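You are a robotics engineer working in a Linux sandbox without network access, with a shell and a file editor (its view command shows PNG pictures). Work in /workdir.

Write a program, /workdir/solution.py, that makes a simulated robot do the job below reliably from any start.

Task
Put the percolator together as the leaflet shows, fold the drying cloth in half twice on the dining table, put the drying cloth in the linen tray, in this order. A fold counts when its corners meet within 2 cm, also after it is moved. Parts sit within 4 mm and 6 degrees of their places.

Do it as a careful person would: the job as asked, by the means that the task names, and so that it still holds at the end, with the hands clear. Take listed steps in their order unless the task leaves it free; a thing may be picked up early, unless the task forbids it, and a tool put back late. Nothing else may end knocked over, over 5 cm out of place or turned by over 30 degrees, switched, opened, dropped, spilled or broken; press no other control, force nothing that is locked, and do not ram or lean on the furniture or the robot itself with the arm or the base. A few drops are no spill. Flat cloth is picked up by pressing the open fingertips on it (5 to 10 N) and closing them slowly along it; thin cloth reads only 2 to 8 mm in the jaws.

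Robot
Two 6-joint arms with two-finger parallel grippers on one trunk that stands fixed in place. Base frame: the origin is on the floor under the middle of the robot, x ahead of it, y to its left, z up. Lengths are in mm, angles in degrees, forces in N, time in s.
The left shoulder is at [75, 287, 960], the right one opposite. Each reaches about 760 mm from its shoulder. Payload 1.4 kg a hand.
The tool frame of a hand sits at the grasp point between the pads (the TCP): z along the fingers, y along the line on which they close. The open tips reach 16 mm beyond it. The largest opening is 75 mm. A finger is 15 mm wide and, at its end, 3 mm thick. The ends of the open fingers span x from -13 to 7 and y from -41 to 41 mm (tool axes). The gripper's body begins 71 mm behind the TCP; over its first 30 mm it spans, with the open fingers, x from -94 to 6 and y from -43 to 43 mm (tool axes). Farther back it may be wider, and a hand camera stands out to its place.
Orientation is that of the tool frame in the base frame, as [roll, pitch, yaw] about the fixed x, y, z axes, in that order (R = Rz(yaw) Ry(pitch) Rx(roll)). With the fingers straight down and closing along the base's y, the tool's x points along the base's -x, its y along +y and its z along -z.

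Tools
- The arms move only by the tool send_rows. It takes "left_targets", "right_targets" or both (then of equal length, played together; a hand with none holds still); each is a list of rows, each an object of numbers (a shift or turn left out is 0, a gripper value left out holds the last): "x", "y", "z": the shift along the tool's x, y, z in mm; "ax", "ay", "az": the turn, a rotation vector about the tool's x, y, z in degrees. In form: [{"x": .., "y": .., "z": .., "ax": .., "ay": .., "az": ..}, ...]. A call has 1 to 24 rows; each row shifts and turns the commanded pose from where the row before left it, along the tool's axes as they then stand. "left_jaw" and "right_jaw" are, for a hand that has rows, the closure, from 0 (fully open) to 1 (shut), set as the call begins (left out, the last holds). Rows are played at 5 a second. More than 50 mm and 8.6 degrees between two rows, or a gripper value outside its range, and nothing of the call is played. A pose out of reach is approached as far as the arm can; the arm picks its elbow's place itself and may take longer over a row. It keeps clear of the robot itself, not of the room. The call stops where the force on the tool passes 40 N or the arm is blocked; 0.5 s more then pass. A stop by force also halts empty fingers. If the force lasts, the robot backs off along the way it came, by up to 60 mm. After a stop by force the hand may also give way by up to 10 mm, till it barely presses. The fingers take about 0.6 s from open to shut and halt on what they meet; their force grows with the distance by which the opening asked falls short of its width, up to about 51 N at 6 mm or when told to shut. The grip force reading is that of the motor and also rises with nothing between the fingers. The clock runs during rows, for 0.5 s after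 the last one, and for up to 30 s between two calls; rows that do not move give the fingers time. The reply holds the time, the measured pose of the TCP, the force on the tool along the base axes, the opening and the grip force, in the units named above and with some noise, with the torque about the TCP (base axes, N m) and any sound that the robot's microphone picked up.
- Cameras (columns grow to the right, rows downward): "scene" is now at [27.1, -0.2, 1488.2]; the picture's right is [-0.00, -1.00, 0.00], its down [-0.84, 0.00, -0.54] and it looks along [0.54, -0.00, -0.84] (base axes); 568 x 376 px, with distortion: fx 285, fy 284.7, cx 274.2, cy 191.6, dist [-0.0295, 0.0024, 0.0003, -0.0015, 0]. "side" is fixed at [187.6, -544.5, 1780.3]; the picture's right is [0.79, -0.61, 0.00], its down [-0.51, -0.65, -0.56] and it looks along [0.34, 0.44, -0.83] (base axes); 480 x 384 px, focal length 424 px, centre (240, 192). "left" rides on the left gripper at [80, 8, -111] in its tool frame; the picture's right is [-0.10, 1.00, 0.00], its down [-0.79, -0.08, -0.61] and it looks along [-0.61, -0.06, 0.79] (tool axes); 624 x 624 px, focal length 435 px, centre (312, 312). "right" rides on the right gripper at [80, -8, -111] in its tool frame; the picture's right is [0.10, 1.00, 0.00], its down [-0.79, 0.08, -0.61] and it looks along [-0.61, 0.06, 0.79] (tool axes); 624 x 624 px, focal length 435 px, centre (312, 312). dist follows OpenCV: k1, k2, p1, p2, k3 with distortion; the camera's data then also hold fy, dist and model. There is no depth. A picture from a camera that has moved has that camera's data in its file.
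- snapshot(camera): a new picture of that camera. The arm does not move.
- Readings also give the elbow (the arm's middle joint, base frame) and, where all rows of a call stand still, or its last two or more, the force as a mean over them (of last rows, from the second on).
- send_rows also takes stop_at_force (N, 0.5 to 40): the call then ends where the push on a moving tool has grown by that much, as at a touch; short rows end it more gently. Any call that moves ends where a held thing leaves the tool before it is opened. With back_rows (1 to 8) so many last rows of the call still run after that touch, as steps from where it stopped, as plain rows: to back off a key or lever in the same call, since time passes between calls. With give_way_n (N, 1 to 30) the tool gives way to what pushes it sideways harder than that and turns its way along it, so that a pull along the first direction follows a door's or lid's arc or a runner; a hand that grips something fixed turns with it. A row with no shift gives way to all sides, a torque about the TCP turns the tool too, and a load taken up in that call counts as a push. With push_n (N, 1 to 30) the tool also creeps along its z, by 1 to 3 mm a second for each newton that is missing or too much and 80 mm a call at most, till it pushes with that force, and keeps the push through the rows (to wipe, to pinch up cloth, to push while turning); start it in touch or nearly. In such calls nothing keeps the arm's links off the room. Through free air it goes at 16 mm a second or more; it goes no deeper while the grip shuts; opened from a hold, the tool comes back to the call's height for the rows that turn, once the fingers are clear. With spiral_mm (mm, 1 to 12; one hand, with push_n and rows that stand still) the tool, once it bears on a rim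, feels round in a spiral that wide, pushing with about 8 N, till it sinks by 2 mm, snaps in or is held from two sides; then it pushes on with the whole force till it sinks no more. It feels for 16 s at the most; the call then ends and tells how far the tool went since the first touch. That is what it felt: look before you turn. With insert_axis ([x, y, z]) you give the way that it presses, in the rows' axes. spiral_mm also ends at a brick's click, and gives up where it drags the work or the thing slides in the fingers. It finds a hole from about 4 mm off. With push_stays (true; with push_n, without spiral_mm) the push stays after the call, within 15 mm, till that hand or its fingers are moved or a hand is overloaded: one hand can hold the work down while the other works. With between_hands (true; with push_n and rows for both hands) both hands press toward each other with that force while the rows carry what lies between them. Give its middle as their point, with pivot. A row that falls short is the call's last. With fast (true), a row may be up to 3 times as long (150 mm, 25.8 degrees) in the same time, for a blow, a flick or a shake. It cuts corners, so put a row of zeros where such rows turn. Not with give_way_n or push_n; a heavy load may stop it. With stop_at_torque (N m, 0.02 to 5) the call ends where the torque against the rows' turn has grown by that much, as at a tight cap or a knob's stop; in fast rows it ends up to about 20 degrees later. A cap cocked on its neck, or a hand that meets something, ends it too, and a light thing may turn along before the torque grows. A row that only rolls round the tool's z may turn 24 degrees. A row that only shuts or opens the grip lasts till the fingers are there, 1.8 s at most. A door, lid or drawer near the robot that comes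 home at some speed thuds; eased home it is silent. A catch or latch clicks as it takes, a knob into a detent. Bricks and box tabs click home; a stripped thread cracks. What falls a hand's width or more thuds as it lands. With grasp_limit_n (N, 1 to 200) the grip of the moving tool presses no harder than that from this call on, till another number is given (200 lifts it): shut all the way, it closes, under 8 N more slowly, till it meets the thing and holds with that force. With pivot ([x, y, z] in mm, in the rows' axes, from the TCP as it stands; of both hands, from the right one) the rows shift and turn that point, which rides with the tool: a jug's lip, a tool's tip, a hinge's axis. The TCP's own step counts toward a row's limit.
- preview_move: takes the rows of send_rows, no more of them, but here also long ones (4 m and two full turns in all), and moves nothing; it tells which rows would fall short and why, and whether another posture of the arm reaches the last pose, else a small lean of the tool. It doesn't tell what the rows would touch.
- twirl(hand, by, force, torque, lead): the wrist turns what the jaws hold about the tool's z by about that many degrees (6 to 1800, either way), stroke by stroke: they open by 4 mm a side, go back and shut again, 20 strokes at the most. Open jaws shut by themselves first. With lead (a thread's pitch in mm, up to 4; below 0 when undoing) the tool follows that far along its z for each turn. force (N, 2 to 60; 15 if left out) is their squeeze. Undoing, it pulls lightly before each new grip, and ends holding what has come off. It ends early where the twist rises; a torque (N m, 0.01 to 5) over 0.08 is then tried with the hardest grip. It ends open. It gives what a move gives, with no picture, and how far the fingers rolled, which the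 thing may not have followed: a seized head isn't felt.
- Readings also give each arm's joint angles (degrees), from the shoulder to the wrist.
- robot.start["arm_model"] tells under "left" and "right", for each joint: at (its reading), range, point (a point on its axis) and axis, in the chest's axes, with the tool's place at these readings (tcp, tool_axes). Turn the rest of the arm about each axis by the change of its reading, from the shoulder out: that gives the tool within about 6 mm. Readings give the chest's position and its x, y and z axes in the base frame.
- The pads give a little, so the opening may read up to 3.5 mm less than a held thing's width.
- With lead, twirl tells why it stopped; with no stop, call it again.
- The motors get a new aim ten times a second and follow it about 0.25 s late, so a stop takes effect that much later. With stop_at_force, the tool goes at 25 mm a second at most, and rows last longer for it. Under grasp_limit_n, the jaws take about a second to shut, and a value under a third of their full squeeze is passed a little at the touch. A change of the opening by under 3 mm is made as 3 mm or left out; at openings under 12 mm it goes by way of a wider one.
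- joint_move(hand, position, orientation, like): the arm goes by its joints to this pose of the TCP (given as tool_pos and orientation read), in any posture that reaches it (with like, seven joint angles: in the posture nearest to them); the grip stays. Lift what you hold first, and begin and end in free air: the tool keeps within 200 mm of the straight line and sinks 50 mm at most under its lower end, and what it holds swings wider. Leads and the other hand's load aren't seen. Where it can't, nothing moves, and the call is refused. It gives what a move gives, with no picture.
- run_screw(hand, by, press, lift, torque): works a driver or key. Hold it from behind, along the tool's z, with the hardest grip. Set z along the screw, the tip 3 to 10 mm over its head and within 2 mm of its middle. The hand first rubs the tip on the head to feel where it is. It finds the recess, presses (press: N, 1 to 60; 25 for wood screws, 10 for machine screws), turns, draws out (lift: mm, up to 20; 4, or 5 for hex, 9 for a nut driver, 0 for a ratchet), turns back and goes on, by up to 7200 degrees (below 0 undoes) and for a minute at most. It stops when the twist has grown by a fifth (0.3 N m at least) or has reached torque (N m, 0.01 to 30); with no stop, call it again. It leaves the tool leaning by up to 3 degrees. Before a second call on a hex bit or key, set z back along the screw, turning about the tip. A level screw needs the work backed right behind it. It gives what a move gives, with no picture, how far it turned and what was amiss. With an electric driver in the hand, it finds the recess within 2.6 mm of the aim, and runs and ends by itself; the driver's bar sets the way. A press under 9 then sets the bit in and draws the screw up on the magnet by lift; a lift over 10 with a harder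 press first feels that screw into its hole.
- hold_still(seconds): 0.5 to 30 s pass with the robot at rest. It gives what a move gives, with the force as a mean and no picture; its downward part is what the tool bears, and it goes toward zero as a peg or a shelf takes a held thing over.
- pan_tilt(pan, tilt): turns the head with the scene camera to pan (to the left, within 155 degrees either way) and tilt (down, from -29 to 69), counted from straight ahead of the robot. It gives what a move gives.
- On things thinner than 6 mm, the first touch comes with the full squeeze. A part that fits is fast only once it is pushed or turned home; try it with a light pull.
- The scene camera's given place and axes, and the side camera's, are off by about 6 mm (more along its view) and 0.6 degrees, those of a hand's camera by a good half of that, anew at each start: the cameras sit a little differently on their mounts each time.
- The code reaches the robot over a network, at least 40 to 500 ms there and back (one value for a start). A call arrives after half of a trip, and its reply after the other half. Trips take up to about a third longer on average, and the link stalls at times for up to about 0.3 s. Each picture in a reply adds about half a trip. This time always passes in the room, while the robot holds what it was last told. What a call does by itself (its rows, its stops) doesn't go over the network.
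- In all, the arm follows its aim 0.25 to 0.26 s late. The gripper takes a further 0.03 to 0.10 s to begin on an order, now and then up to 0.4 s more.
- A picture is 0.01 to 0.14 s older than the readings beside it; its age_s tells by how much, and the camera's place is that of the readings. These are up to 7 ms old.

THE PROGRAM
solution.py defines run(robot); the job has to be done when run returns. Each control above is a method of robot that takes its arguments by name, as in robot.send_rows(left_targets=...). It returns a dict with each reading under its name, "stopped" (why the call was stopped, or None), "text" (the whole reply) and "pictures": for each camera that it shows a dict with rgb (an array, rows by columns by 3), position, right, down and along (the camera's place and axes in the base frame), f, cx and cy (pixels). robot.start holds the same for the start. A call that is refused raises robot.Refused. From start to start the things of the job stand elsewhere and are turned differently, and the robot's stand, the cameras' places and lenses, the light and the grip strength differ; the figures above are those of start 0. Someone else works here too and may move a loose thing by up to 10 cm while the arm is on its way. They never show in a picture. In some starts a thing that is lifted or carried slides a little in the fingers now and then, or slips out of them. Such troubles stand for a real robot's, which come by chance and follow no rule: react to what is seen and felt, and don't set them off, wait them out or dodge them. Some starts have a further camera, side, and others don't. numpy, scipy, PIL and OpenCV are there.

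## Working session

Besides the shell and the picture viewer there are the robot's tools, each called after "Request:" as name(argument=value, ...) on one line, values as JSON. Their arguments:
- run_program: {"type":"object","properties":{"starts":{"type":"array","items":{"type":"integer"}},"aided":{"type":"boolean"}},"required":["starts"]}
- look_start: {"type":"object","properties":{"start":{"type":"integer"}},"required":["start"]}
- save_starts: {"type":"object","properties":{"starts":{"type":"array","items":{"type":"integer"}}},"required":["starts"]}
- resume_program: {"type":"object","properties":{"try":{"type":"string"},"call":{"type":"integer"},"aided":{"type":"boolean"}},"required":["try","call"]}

Start 0 reads:
time: 0.0
left_tool_pos: [259.0, 87.3, 1009.3]
left_orientation: [179.9, 0.2, 179.9]
left_ft_force: [0.1, 0.1, 0.1]
left_moment: [-0.02, 0.03, -0.02]
left_gripper_width: 75.0
left_grip_force: 0.0
left_joint angles: [41.3, 11.4, 0.0, 85.2, 83.2, 90.2, 41.2]
left_elbow: [113.9, 251.9, 1219.1]
right_tool_pos: [232.6, -493.4, 1007.7]
right_orientation: [-179.3, 0.0, -180.0]
right_ft_force: [-0.1, -1.2, 0.4]
right_moment: [0.0, -0.01, 0.01]
right_gripper_width: 75.0
right_grip_force: 0.0
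right_joint angles: [-41.4, 3.7, 0.0, 94.4, 81.4, 90.6, -41.4]
right_elbow: [88.1, -325.0, 1223.0]
chest position: [-0.0, 0.2, 960.2]
chest axes: [[1.0, 0.0, 0.0], [0.0, 1.0, 0.0], [0.0, 0.0, 1.0]]
head pan, tilt: [-0.2, 57.0]
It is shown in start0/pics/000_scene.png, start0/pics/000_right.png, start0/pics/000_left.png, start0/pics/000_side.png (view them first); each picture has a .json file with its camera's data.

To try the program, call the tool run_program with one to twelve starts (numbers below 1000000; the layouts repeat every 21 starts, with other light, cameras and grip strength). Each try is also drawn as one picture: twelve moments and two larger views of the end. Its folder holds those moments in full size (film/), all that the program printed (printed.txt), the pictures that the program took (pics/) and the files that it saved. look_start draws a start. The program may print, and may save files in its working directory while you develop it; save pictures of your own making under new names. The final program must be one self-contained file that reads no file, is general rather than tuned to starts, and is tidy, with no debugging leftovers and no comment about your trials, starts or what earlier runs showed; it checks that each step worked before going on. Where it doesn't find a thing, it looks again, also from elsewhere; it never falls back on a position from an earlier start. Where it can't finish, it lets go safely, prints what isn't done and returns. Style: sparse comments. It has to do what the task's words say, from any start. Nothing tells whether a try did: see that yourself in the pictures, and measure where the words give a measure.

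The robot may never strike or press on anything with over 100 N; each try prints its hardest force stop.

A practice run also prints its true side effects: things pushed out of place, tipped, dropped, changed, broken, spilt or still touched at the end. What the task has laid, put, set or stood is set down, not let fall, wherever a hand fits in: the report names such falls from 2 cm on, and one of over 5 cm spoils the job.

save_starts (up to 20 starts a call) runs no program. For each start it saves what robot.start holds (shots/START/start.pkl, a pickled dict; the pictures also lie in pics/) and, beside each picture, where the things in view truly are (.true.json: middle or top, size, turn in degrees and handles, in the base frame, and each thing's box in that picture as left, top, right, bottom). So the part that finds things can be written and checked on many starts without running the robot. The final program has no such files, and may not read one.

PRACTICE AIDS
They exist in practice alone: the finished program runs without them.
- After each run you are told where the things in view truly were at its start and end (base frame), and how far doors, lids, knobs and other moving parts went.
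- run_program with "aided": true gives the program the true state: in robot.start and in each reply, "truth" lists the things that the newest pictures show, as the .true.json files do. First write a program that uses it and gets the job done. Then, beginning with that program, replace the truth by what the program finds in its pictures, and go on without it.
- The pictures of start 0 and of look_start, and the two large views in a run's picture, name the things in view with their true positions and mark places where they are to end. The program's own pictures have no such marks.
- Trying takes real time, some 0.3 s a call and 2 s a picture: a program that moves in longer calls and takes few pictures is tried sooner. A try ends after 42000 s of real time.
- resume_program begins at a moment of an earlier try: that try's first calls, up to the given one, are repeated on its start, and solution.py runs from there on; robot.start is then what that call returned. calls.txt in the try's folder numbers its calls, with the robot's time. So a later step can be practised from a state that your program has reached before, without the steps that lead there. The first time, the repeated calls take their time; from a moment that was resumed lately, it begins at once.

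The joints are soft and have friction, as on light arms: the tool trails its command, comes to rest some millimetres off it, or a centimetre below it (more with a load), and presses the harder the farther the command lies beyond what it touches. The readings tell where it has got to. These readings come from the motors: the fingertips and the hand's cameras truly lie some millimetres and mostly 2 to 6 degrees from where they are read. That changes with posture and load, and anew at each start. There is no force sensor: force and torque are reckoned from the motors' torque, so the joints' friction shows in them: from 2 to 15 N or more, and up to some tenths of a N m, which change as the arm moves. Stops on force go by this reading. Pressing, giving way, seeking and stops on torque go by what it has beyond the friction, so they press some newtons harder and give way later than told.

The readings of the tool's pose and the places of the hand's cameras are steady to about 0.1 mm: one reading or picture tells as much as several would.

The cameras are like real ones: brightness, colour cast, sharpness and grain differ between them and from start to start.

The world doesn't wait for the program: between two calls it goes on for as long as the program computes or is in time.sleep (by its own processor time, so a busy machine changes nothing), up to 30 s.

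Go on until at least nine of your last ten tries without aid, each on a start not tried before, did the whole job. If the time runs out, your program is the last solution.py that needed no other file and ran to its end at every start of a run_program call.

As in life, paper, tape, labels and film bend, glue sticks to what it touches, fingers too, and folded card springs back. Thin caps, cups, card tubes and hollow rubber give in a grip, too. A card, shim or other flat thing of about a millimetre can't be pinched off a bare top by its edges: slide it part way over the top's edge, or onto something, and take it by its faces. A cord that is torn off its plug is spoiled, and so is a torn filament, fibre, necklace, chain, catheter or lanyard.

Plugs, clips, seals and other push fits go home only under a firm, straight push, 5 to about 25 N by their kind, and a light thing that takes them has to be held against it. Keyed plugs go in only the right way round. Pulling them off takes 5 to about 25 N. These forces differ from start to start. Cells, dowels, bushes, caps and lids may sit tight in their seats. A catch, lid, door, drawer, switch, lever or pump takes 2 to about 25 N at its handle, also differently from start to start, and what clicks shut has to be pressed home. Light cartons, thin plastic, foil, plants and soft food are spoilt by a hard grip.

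```bash
cd /workdir; ls -laR . | head -50; nproc; free -g; python3 -c "import cv2, scipy, numpy; print(cv2.__version__, scipy.__version__, numpy.__version__)"; pip list 2>/dev/null
```

```text
.:
total 16
drwxr-xr-x  4 agent agent 4096 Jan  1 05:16 .
drwxr-xr-x 22 root  root  4096 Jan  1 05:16 ..
drwxr-xr-x  2 agent agent 4096 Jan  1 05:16 pics
drwxr-xr-x  3 agent agent 4096 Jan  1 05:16 start0

./pics:
total 8
drwxr-xr-x 2 agent agent 4096 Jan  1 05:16 .
drwxr-xr-x 4 agent agent 4096 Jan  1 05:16 ..

./start0:
total 12
drwxr-xr-x 3 agent agent 4096 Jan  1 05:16 .
drwxr-xr-x 4 agent agent 4096 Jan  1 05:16 ..
drwxr-xr-x 2 agent agent 4096 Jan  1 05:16 pics

./start0/pics:
total 1668
drwxr-xr-x 2 agent agent   4096 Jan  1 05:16 .
drwxr-xr-x 3 agent agent   4096 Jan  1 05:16 ..
-rw-r--r-- 1 agent agent    190 Jan  1  1970 000_left.json
-rw-r--r-- 1 agent agent 529714 Jan  1  1970 000_left.png
-rw-r--r-- 1 agent agent    198 Jan  1  1970 000_right.json
-rw-r--r-- 1 agent agent 498075 Jan  1  1970 000_right.png
-rw-r--r-- 1 agent agent    271 Jan  1  1970 000_scene.json
-rw-r--r-- 1 agent agent 315178 Jan  1  1970 000_scene.png
-rw-r--r-- 1 agent agent    196 Jan  1  1970 000_side.json
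-rw-r--r-- 1 agent agent 332173 Jan  1  1970 000_side.png
2
               total        used        free      shared  buff/cache   available
Mem:               3           0           3           0           0           3
Swap:              0           0           0
4.12.0 1.16.1 2.3.5
```

View /workdir/start0/pics/000_scene.png

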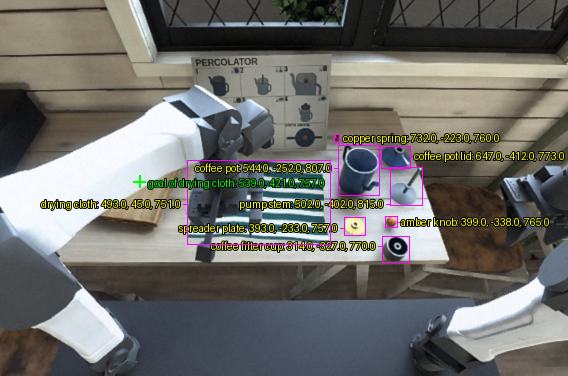

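View /workdir/start0/pics/000_right.png

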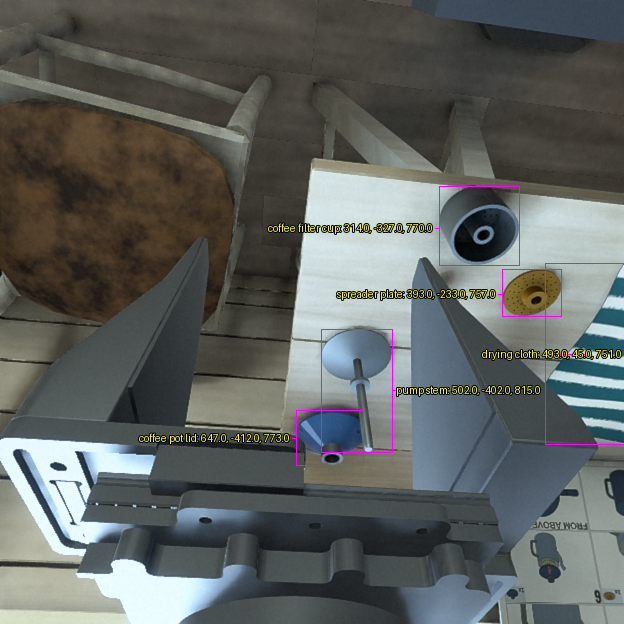

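View /workdir/start0/pics/000_left.png

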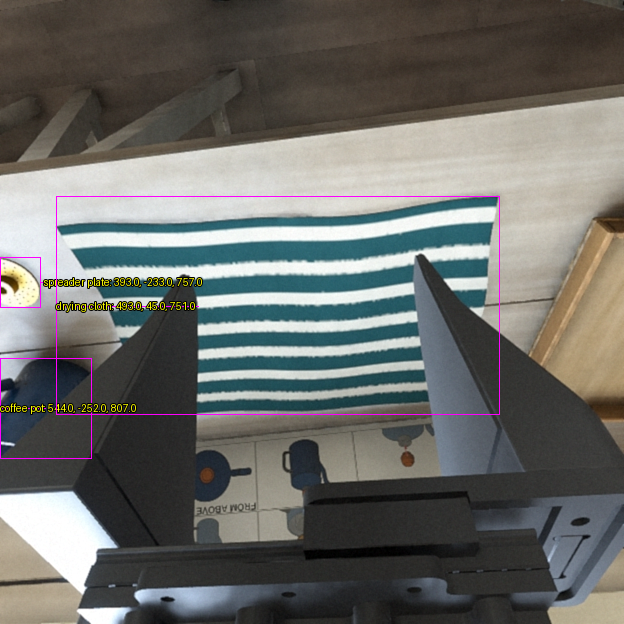

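View /workdir/start0/pics/000_side.png

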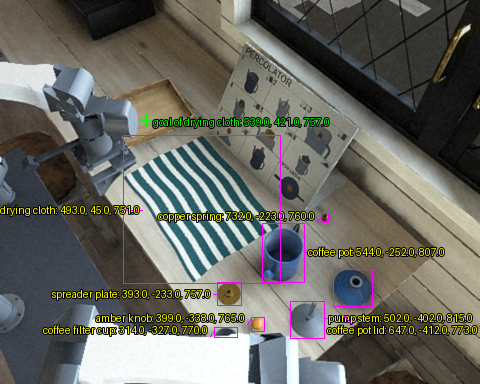

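Request:
save_starts(starts=[0,1,2,3,4,5,6,7,8,9,10,11,12,13,14,15,16,17,18,19])

```text
shots/0: start.pkl, pics/000_scene.true.json, pics/000_right.true.json, pics/000_left.true.json, pics/000_side.true.json
shots/1: start.pkl, pics/000_scene.true.json, pics/000_right.true.json, pics/000_left.true.json, pics/000_side.true.json
shots/2: start.pkl, pics/000_scene.true.json, pics/000_right.true.json, pics/000_left.true.json, pics/000_side.true.json
shots/3: start.pkl, pics/000_scene.true.json, pics/000_right.true.json, pics/000_left.true.json, pics/000_side.true.json
shots/4: start.pkl, pics/000_scene.true.json, pics/000_right.true.json, pics/000_left.true.json, pics/000_side.true.json
shots/5: start.pkl, pics/000_scene.true.json, pics/000_right.true.json, pics/000_left.true.json, pics/000_side.true.json
shots/6: start.pkl, pics/000_scene.true.json, pics/000_right.true.json, pics/000_left.true.json, pics/000_side.true.json
shots/7: start.pkl, pics/000_scene.true.json, pics/000_right.true.json, pics/000_left.true.json, pics/000_side.true.json
shots/8: start.pkl, pics/000_scene.true.json, pics/000_right.true.json, pics/000_left.true.json, pics/000_side.true.json
shots/9: start.pkl, pics/000_scene.true.json, pics/000_right.true.json, pics/000_left.true.json, pics/000_side.true.json
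shots/10: start.pkl, pics/000_scene.true.json, pics/000_right.true.json, pics/000_left.true.json, pics/000_side.true.json
shots/11: start.pkl, pics/000_scene.true.json, pics/000_right.true.json, pics/000_left.true.json, pics/000_side.true.json
shots/12: start.pkl, pics/000_scene.true.json, pics/000_right.true.json, pics/000_left.true.json, pics/000_side.true.json
shots/13: start.pkl, pics/000_scene.true.json, pics/000_right.true.json, pics/000_left.true.json, pics/000_side.true.json
shots/14: start.pkl, pics/000_scene.true.json, pics/000_right.true.json, pics/000_left.true.json, pics/000_side.true.json
shots/15: start.pkl, pics/000_scene.true.json, pics/000_right.true.json, pics/000_left.true.json, pics/000_side.true.json
shots/16: start.pkl, pics/000_scene.true.json, pics/000_right.true.json, pics/000_left.true.json, pics/000_side.true.json
shots/17: start.pkl, pics/000_scene.true.json, pics/000_right.true.json, pics/000_left.true.json, pics/000_side.true.json
shots/18: start.pkl, pics/000_scene.true.json, pics/000_right.true.json, pics/000_left.true.json, pics/000_side.true.json
shots/19: start.pkl, pics/000_scene.true.json, pics/000_right.true.json, pics/000_left.true.json, pics/000_side.true.json
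```

```bash
cd /workdir; cat start0/pics/*.json; ls shots shots/0 shots/0/*; which python3; python3 --version; python3 -c "import sklearn" ; python3 -c "import torch"; python3 -c "import matplotlib"; python3 -c "import mujoco"; which gcc
```

```text
{"position": [177.5, 95.3, 1120.2], "right": [0.0995, 0.995, 0.0014], "down": [0.786, -0.0794, 0.613], "along": [0.6102, -0.0599, -0.79], "f": 434.8, "cx": 312.0, "cy": 312.0, "age_s": 0.05}{"position": [152.5, -500.0, 1118.2], "right": [-0.0968, 0.9952, -0.0129], "down": [0.7883, 0.0846, 0.6095], "along": [0.6077, 0.0487, -0.7927], "f": 434.8, "cx": 312.0, "cy": 312.0, "age_s": 0.043}{"position": [27.1, -0.2, 1488.2], "right": [-0.0027, -1.0, 0.0], "down": [-0.8388, 0.0023, -0.5444], "along": [0.5444, -0.0015, -0.8388], "f": 285.0, "cx": 274.2, "cy": 191.6, "fy": 284.7, "dist": [-0.0295, 0.0024, 0.0003, -0.0015, 0], "model": "radial", "age_s": 0.024}{"position": [187.6, -544.5, 1780.3], "right": [0.7905, -0.6124, 0.0], "down": [-0.5066, -0.6538, -0.562], "along": [0.3442, 0.4443, -0.8271], "f": 423.8, "cx": 240.0, "cy": 192.0, "age_s": 0.113}shots/0/start.pkl

shots:
0
1
10
11
12
13
14
15
16
17
18
19
2
3
4
5
6
7
8
9

shots/0:
pics
start.pkl

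shots/0/pics:
000_left.json
000_left.png
000_left.true.json
000_right.json
000_right.png
000_right.true.json
000_scene.json
000_scene.png
000_scene.true.json
000_side.json
000_side.png
000_side.true.json
/bin/python3
Python 3.13.15Traceback (most recent call last):
  File "<string>", line 1, in <module>
    import sklearn
ModuleNotFoundError: No module named 'sklearn'
Traceback (most recent call last):
  File "<string>", line 1, in <module>
    import torch
ModuleNotFoundError: No module named 'torch'
Traceback (most recent call last):
  File "<string>", line 1, in <module>
    import matplotlib
ModuleNotFoundError: No module named 'matplotlib'
which: no gcc in (/usr/local/sbin:/usr/local/bin:/usr/sbin:/usr/bin:/sbin:/bin)
```

```bash
cd /workdir; cat shots/0/pics/000_scene.true.json; echo; python3 -c "
import pickle
s=pickle.load(open('shots/0/start.pkl','rb'))
for k,v in s.items():
    if k=='pictures':
        for c,p in v.items(): print(c,{a:(b if a!='rgb' else b.shape) for a,b in p.items()})
    else: print(k,repr(v))
"
python3 -c "
import cv2,numpy as np
for g in range(2):
  ims=[cv2.resize(cv2.imread(f'shots/{i}/pics/000_scene.png'),(568,376)) for i in range(g*10,g*10+10)]
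  for i,im in enumerate(ims): cv2.putText(im,str(g*10+i),(5,25),0,0.8,(0,255,255),2)
  ims+= [np.zeros_like(ims[0])]*2
  cv2.imwrite(f'pics/m{g}.png',np.vstack([np.hstack(ims[r*3:r*3+3]) for r in range(4)]))
"
```

```text
{"time_s": 0.0, "things": [{"name": "coffee pot", "centre": [544.0, -252.0, 807.0], "size": [178.0, 94.0, 115.0], "yaw": 20.0, "tilt": 0, "foot_top_z": [750.0, 865.0], "box": [338, 145, 379, 195]}, {"name": "pump stem", "centre": [502.0, -402.0, 815.0], "size": [83.0, 83.0, 131.0], "yaw": -65.0, "tilt": 0, "foot_top_z": [750.0, 881.0], "box": [390, 167, 422, 205]}, {"name": "copper spring", "centre": [732.0, -223.0, 760.0], "size": [18.0, 18.0, 20.0], "yaw": 150.0, "tilt": 0, "foot_top_z": [750.0, 770.0], "box": [334, 134, 339, 142]}, {"name": "coffee filter cup", "centre": [314.0, -327.0, 770.0], "size": [58.0, 58.0, 40.0], "yaw": -10.0, "tilt": 0, "foot_top_z": [750.0, 790.0], "box": [382, 236, 409, 262]}, {"name": "spreader plate", "centre": [393.0, -233.0, 757.0], "size": [59.0, 59.0, 14.0], "yaw": -92.0, "tilt": 0, "foot_top_z": [750.0, 764.0], "box": [344, 217, 365, 235]}, {"name": "coffee pot lid", "centre": [647.0, -412.0, 773.0], "size": [96.0, 96.0, 46.0], "yaw": -112.0, "tilt": 0, "foot_top_z": [750.0, 796.0], "box": [381, 146, 410, 168]}, {"name": "amber knob", "centre": [399.0, -338.0, 765.0], "size": [30.0, 30.0, 30.0], "yaw": 63.0, "tilt": 0, "foot_top_z": [750.0, 780.0], "box": [385, 216, 397, 227]}, {"name": "drying cloth", "centre": [493.0, 45.0, 751.0], "corners": [[359.0, 247.0, 751.0], [339.0, -155.0, 751.0], [619.0, -165.0, 751.0], [641.0, 237.0, 751.0]], "top_z": 752.0, "own_corners": [[339.0, -155.0, 751.0], [619.0, -165.0, 751.0], [641.0, 237.0, 751.0], [359.0, 247.0, 751.0]], "lies_open": 1.0, "box": [187, 160, 330, 244]}, {"name":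 "dining table", "top": [571.0, 30.0, 750.0], "size": [900.0, 520.0], "yaw": -90.0}, {"name": "linen tray", "top": [539.0, 421.0, 757.0], "size": [194.0, 254.0], "yaw": -98.0}]}
stopped None
text 'time: 0.0\nleft_tool_pos: [259.0, 87.3, 1009.3]\nleft_orientation: [179.9, 0.2, 179.9]\nleft_ft_force: [0.1, 0.1, 0.1]\nleft_moment: [-0.02, 0.03, -0.02]\nleft_gripper_width: 75.0\nleft_grip_force: 0.0\nleft_joint angles: [41.3, 11.4, 0.0, 85.2, 83.2, 90.2, 41.2]\nleft_elbow: [113.9, 251.9, 1219.1]\nright_tool_pos: [232.6, -493.4, 1007.7]\nright_orientation: [-179.3, 0.0, -180.0]\nright_ft_force: [-0.1, -1.2, 0.4]\nright_moment: [0.0, -0.01, 0.01]\nright_gripper_width: 75.0\nright_grip_force: 0.0\nright_joint angles: [-41.4, 3.7, 0.0, 94.4, 81.4, 90.6, -41.4]\nright_elbow: [88.1, -325.0, 1223.0]\nchest position: [-0.0, 0.2, 960.2]\nchest axes: [[1.0, 0.0, 0.0], [0.0, 1.0, 0.0], [0.0, 0.0, 1.0]]\nhead pan, tilt: [-0.2, 57.0]'
time 0.0
left_tool_pos [259.0, 87.3, 1009.3]
left_orientation [179.9, 0.2, 179.9]
left_ft_force [0.1, 0.1, 0.1]
left_moment [-0.02, 0.03, -0.02]
left_gripper_width 75.0
left_grip_force 0.0
left_joint angles [41.3, 11.4, 0.0, 85.2, 83.2, 90.2, 41.2]
left_elbow [113.9, 251.9, 1219.1]
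right_tool_pos [232.6, -493.4, 1007.7]
right_orientation [-179.3, 0.0, -180.0]
right_ft_force [-0.1, -1.2, 0.4]
right_moment [0.0, -0.01, 0.01]
right_gripper_width 75.0
right_grip_force 0.0
right_joint angles [-41.4, 3.7, 0.0, 94.4, 81.4, 90.6, -41.4]
right_elbow [88.1, -325.0, 1223.0]
chest position [-0.0, 0.2, 960.2]
chest axes [[1.0, 0.0, 0.0], [0.0, 1.0, 0.0], [0.0, 0.0, 1.0]]
head pan, tilt [-0.2, 57.0]
scene {'position': array([ 2.7100e+01, -2.0000e-01,  1.4882e+03]), 'right': array([-0.0027, -1.    ,  0.    ]), 'down': array([-0.8388,  0.0023, -0.5444]), 'along': array([ 0.5444, -0.0015, -0.8388]), 'f': 285.0, 'cx': 274.2, 'cy': 191.6, 'fy': 284.7, 'dist': array([-0.0295,  0.0024,  0.0003, -0.0015,  0.    ]), 'model': 'radial', 'age_s': 0.024, 'rgb': (376, 568, 3)}
right {'position': array([ 152.5, -500. , 1118.2]), 'right': array([-0.0968,  0.9952, -0.0129]), 'down': array([0.7883, 0.0846, 0.6095]), 'along': array([ 0.6077,  0.0487, -0.7927]), 'f': 434.8, 'cx': 312.0, 'cy': 312.0, 'age_s': 0.043, 'rgb': (624, 624, 3)}
left {'position': array([ 177.5,   95.3, 1120.2]), 'right': array([0.0995, 0.995 , 0.0014]), 'down': array([ 0.786 , -0.0794,  0.613 ]), 'along': array([ 0.6102, -0.0599, -0.79  ]), 'f': 434.8, 'cx': 312.0, 'cy': 312.0, 'age_s': 0.05, 'rgb': (624, 624, 3)}
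side {'position': array([ 187.6, -544.5, 1780.3]), 'right': array([ 0.7905, -0.6124,  0.    ]), 'down': array([-0.5066, -0.6538, -0.562 ]), 'along': array([ 0.3442,  0.4443, -0.8271]), 'f': 423.8, 'cx': 240.0, 'cy': 192.0, 'age_s': 0.113, 'rgb': (384, 480, 3)}
arm_model {'left': {'at': [41.31, 11.44, 0.0, 85.25, 83.24, 90.2, 41.19], 'range': [[-148.0, 173.0], [-88.0, 118.0], [0.0, 0.0], [2.0, 175.0], [-88.0, 88.0], [2.0, 178.0], [-118.0, 118.0]], 'point': [[60.0, 300.0, -40.9], [75.0, 286.8, 0.0], [75.0, 286.8, 0.0], [114.3, 252.2, 258.8], [302.4, 87.0, 289.8], [332.1, 60.8, 215.9], [302.6, 87.0, 180.5]], 'axis': [[0.0, 0.0, -1.0], [0.6601, 0.7512, 0.0], [0.0, 0.0, 0.0], [0.6601, 0.7512, 0.0], [0.6601, 0.7512, 0.0], [0.7512, -0.6601, 0.0013], [-0.0033, -0.0017, 1.0]], 'slides': [False, False, False, False, False, False, False], 'tcp': [259.0, 87.3, 49.4], 'tool_axes': [[-1.0, 0.0021, -0.0033], [0.0021, 1.0, 0.0017], [0.0033, 0.0017, -1.0]]}, 'right': {'at': [-41.43, 3.75, 0.0, 94.4, 81.36, 90.56, -41.4], 'range': [[-148.0, 173.0], [-88.0, 118.0], [0.0, 0.0], [2.0, 175.0], [-88.0, 88.0], [2.0, 178.0], [-118.0, 118.0]], 'point': [[60.0, -300.0, -40.9], [75.0, -313.2, 0.0], [75.0, -313.2, 0.0], [88.0, -324.6, 263.4], [276.2, -490.7, 288.1], [306.2, -517.3, 214.4], [276.6, -491.6, 178.8]], 'axis': [[0.0, 0.0, 1.0], [0.6617, 0.7498, 0.0], [0.0, 0.0, 0.0], [0.6617, 0.7498, 0.0], [0.6617, 0.7498, 0.0], [-0.7498, 0.6617, -0.0085], [-0.0001, -0.013, -0.9999]], 'slides': [False, False, False, False, False, False, False], 'tcp': [232.6, -493.3, 47.8], 'tool_axes': [[-1.0, 0.0006, 0.0001], [0.0006, 0.9999, -0.013], [-0.0001, -0.013, -0.9999]]}}
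```

View /workdir/pics/m0.png

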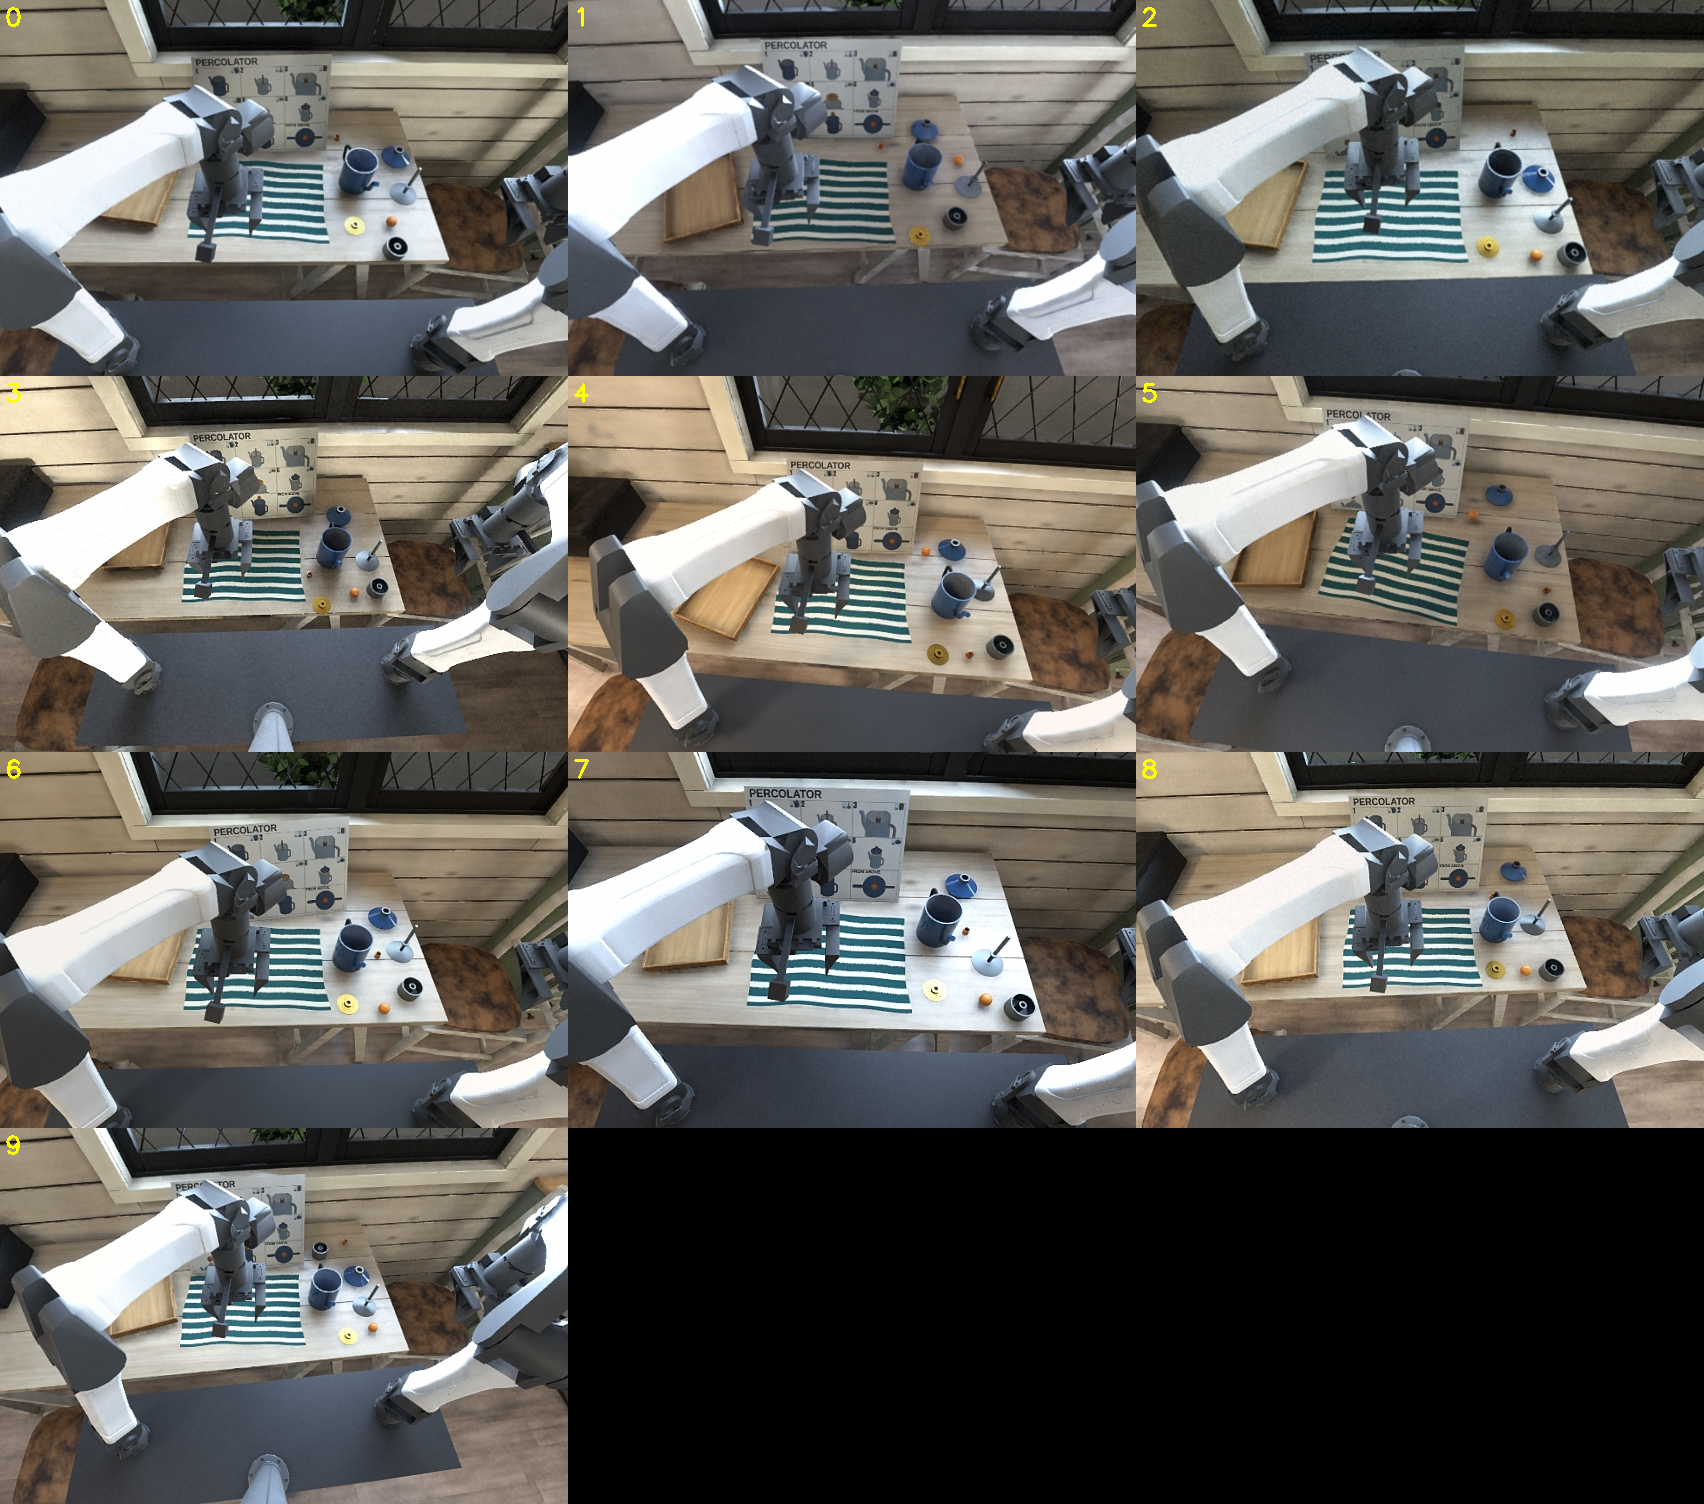

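View /workdir/pics/m1.png

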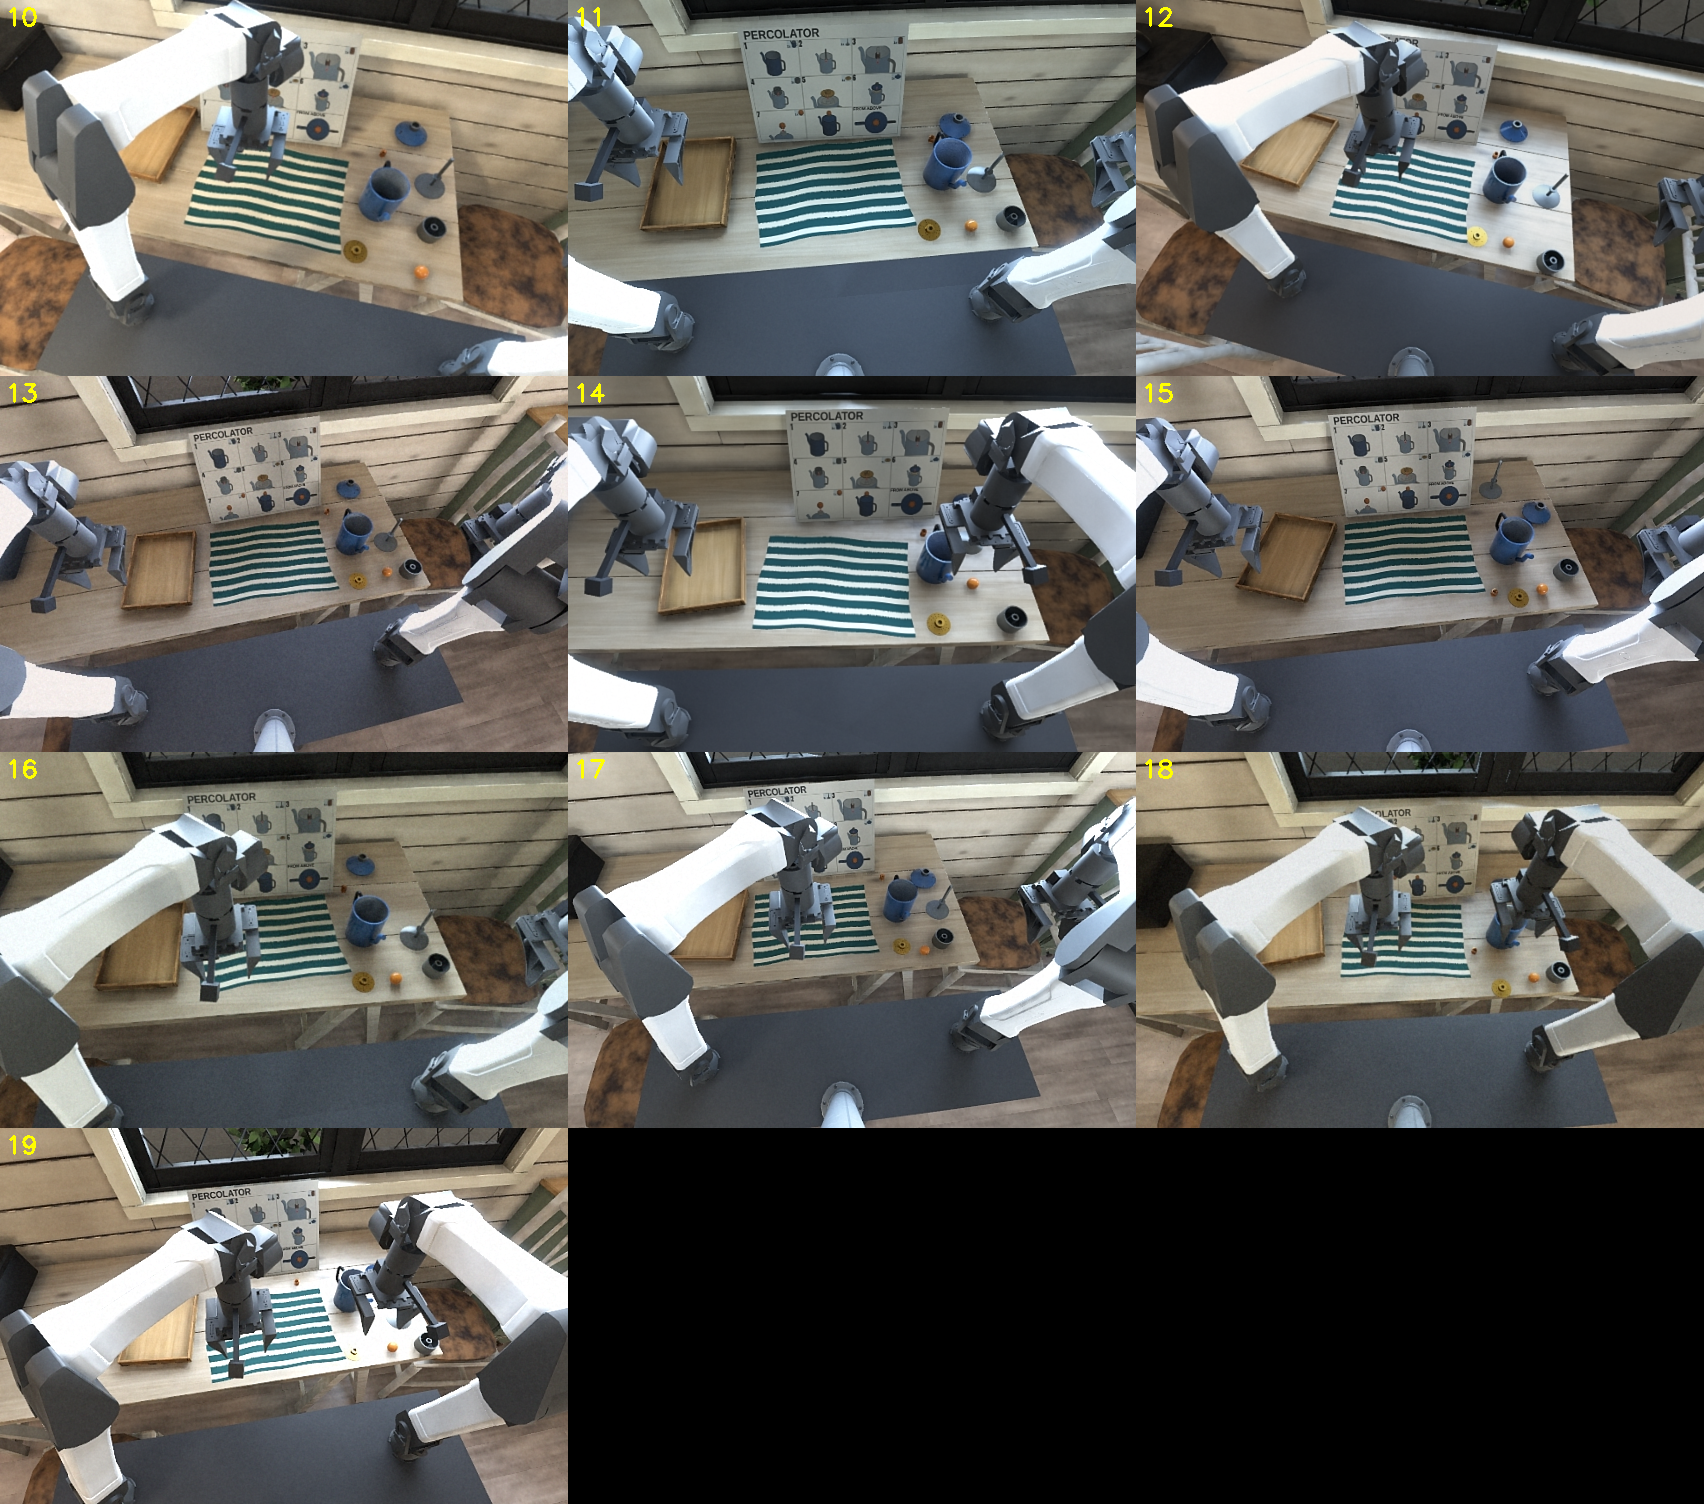

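```bash
cd /workdir; cat > tt.py <<'E'
import json,glob,pickle,sys
for i in map(int,sys.argv[1:]):
    T={}
    for f in glob.glob(f'shots/{i}/pics/*.true.json'):
        for t in json.load(open(f))['things']: T[t['name']]=t
    s=pickle.load(open(f'shots/{i}/start.pkl','rb'))
    o=f"{i:2d} "
    for n in ['coffee pot','pump stem','copper spring','coffee filter cup','spreader plate','coffee pot lid','amber knob']:
        t=T.get(n); o+= f"{n.split()[-1][:4]}({t['centre'][0]:.0f},{t['centre'][1]:.0f}"+(f",{t['yaw']:.0f}" if n=='coffee pot' else '')+") " if t else n+' - '
    t=T['linen tray']; o+=f"tray{[int(x) for x in t['top']]}{t['yaw']:.0f} "
    t=T['dining table']; o+=f"tab{[int(x) for x in t['top']]}{t['yaw']:.0f} "
    o+='\n     cloth'+str([[int(x) for x in c[:2]] for c in T['drying cloth']['corners']])+f" head{s['head pan, tilt']} f{s['pictures']['scene']['f']:.0f} fh{s['pictures']['left']['f']:.0f},{s['pictures']['right']['f']:.0f} {s['pictures']['scene']['position']} {[k for k in T if k not in ['coffee pot','pump stem','copper spring','coffee filter cup','spreader plate','coffee pot lid','amber knob','linen tray','dining table','drying cloth']]}"
    print(o)
E
python3 tt.py $(seq 0 19); python3 - <<'E'
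import json,glob
S={}
for f in glob.glob('/workdir/shots/*/pics/*.true.json'):
    for t in json.load(open(f))['things']:
        if 'size' in t: S.setdefault(t['name'],set()).add(tuple(t['size']))
print(S)
E
```

```text
 0 pot(544,-252,20) stem(502,-402) spri(732,-223) cup(314,-327) plat(393,-233) lid(647,-412) knob(399,-338) tray[539, 421, 757]-98 tab[571, 30, 750]-90 
     cloth[[359, 247], [339, -155], [619, -165], [641, 237]] head[-0.2, 57.0] f285 fh435,435 [ 2.7100e+01 -2.0000e-01  1.4882e+03] []
 1 pot(507,-254,1) stem(470,-411) spri(635,-153) cup(356,-335) plat(315,-232) lid(706,-316) knob(565,-398) tray[465, 404, 757]-74 tab[571, 30, 750]-90 
     cloth[[309, 239], [295, -163], [576, -169], [591, 233]] head[-1.5, 59.1] f277 fh435,435 [  24.6   -1.9 1485.6] []
 2 pot(456,-267,-1) stem(338,-400) spri(645,-360) cup(234,-426) plat(266,-219) lid(470,-401) knob(236,-337) tray[417, 411, 757]-99 tab[471, 30, 750]-90 
     cloth[[517, 237], [235, 239], [226, -164], [508, -166]] head[-1.1, 61.0] f288 fh435,435 [ 2.2300e+01 -1.3000e+00  1.4832e+03] ['leaflet']
 3 pot(438,-211,-1) stem(419,-343) spri(367,-132) cup(307,-347) plat(263,-163) lid(620,-271) knob(297,-271) tray[541, 474, 757]-89 tab[521, 80, 750]-90 
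     cloth[[567, 287], [285, 289], [276, -114], [558, -116]] head[-1.7, 63.2] f239 fh435,435 [  19.5   -1.9 1480.7] []
{'coffee pot': {(178.0, 94.0, 115.0)}, 'pump stem': {(83.0, 83.0, 131.0)}, 'copper spring': {(18.0, 18.0, 20.0)}, 'coffee filter cup': {(58.0, 58.0, 40.0)}, 'spreader plate': {(59.0, 59.0, 14.0)}, 'coffee pot lid': {(96.0, 96.0, 46.0)}, 'amber knob': {(30.0, 30.0, 30.0)}, 'dining table': {(900.0, 520.0)}, 'linen tray': {(194.0, 254.0), (210.0, 270.0, 30.0)}, 'leaflet': {(420.0, 193.0, 265.0)}}Traceback (most recent call last):
  File "/workdir/tt.py", line 10, in <module>
    t=T['linen tray']; o+=f"tray{[int(x) for x in t['top']]}{t['yaw']:.0f} "
                                                  ~^^^^^^^
KeyError: 'top'
```

```bash
cd /workdir; python3 -c "
import cv2
a=cv2.imread('shots/11/pics/000_scene.png')[15:150,160:350]
b=cv2.imread('shots/14/pics/000_scene.png')[20:155,200:390]
import numpy as np
cv2.imwrite('pics/l.png',np.hstack([cv2.resize(x,None,fx=4.5,fy=4.5,interpolation=cv2.INTER_CUBIC) for x in (a,b)]))"
```

```text
(no output)
```

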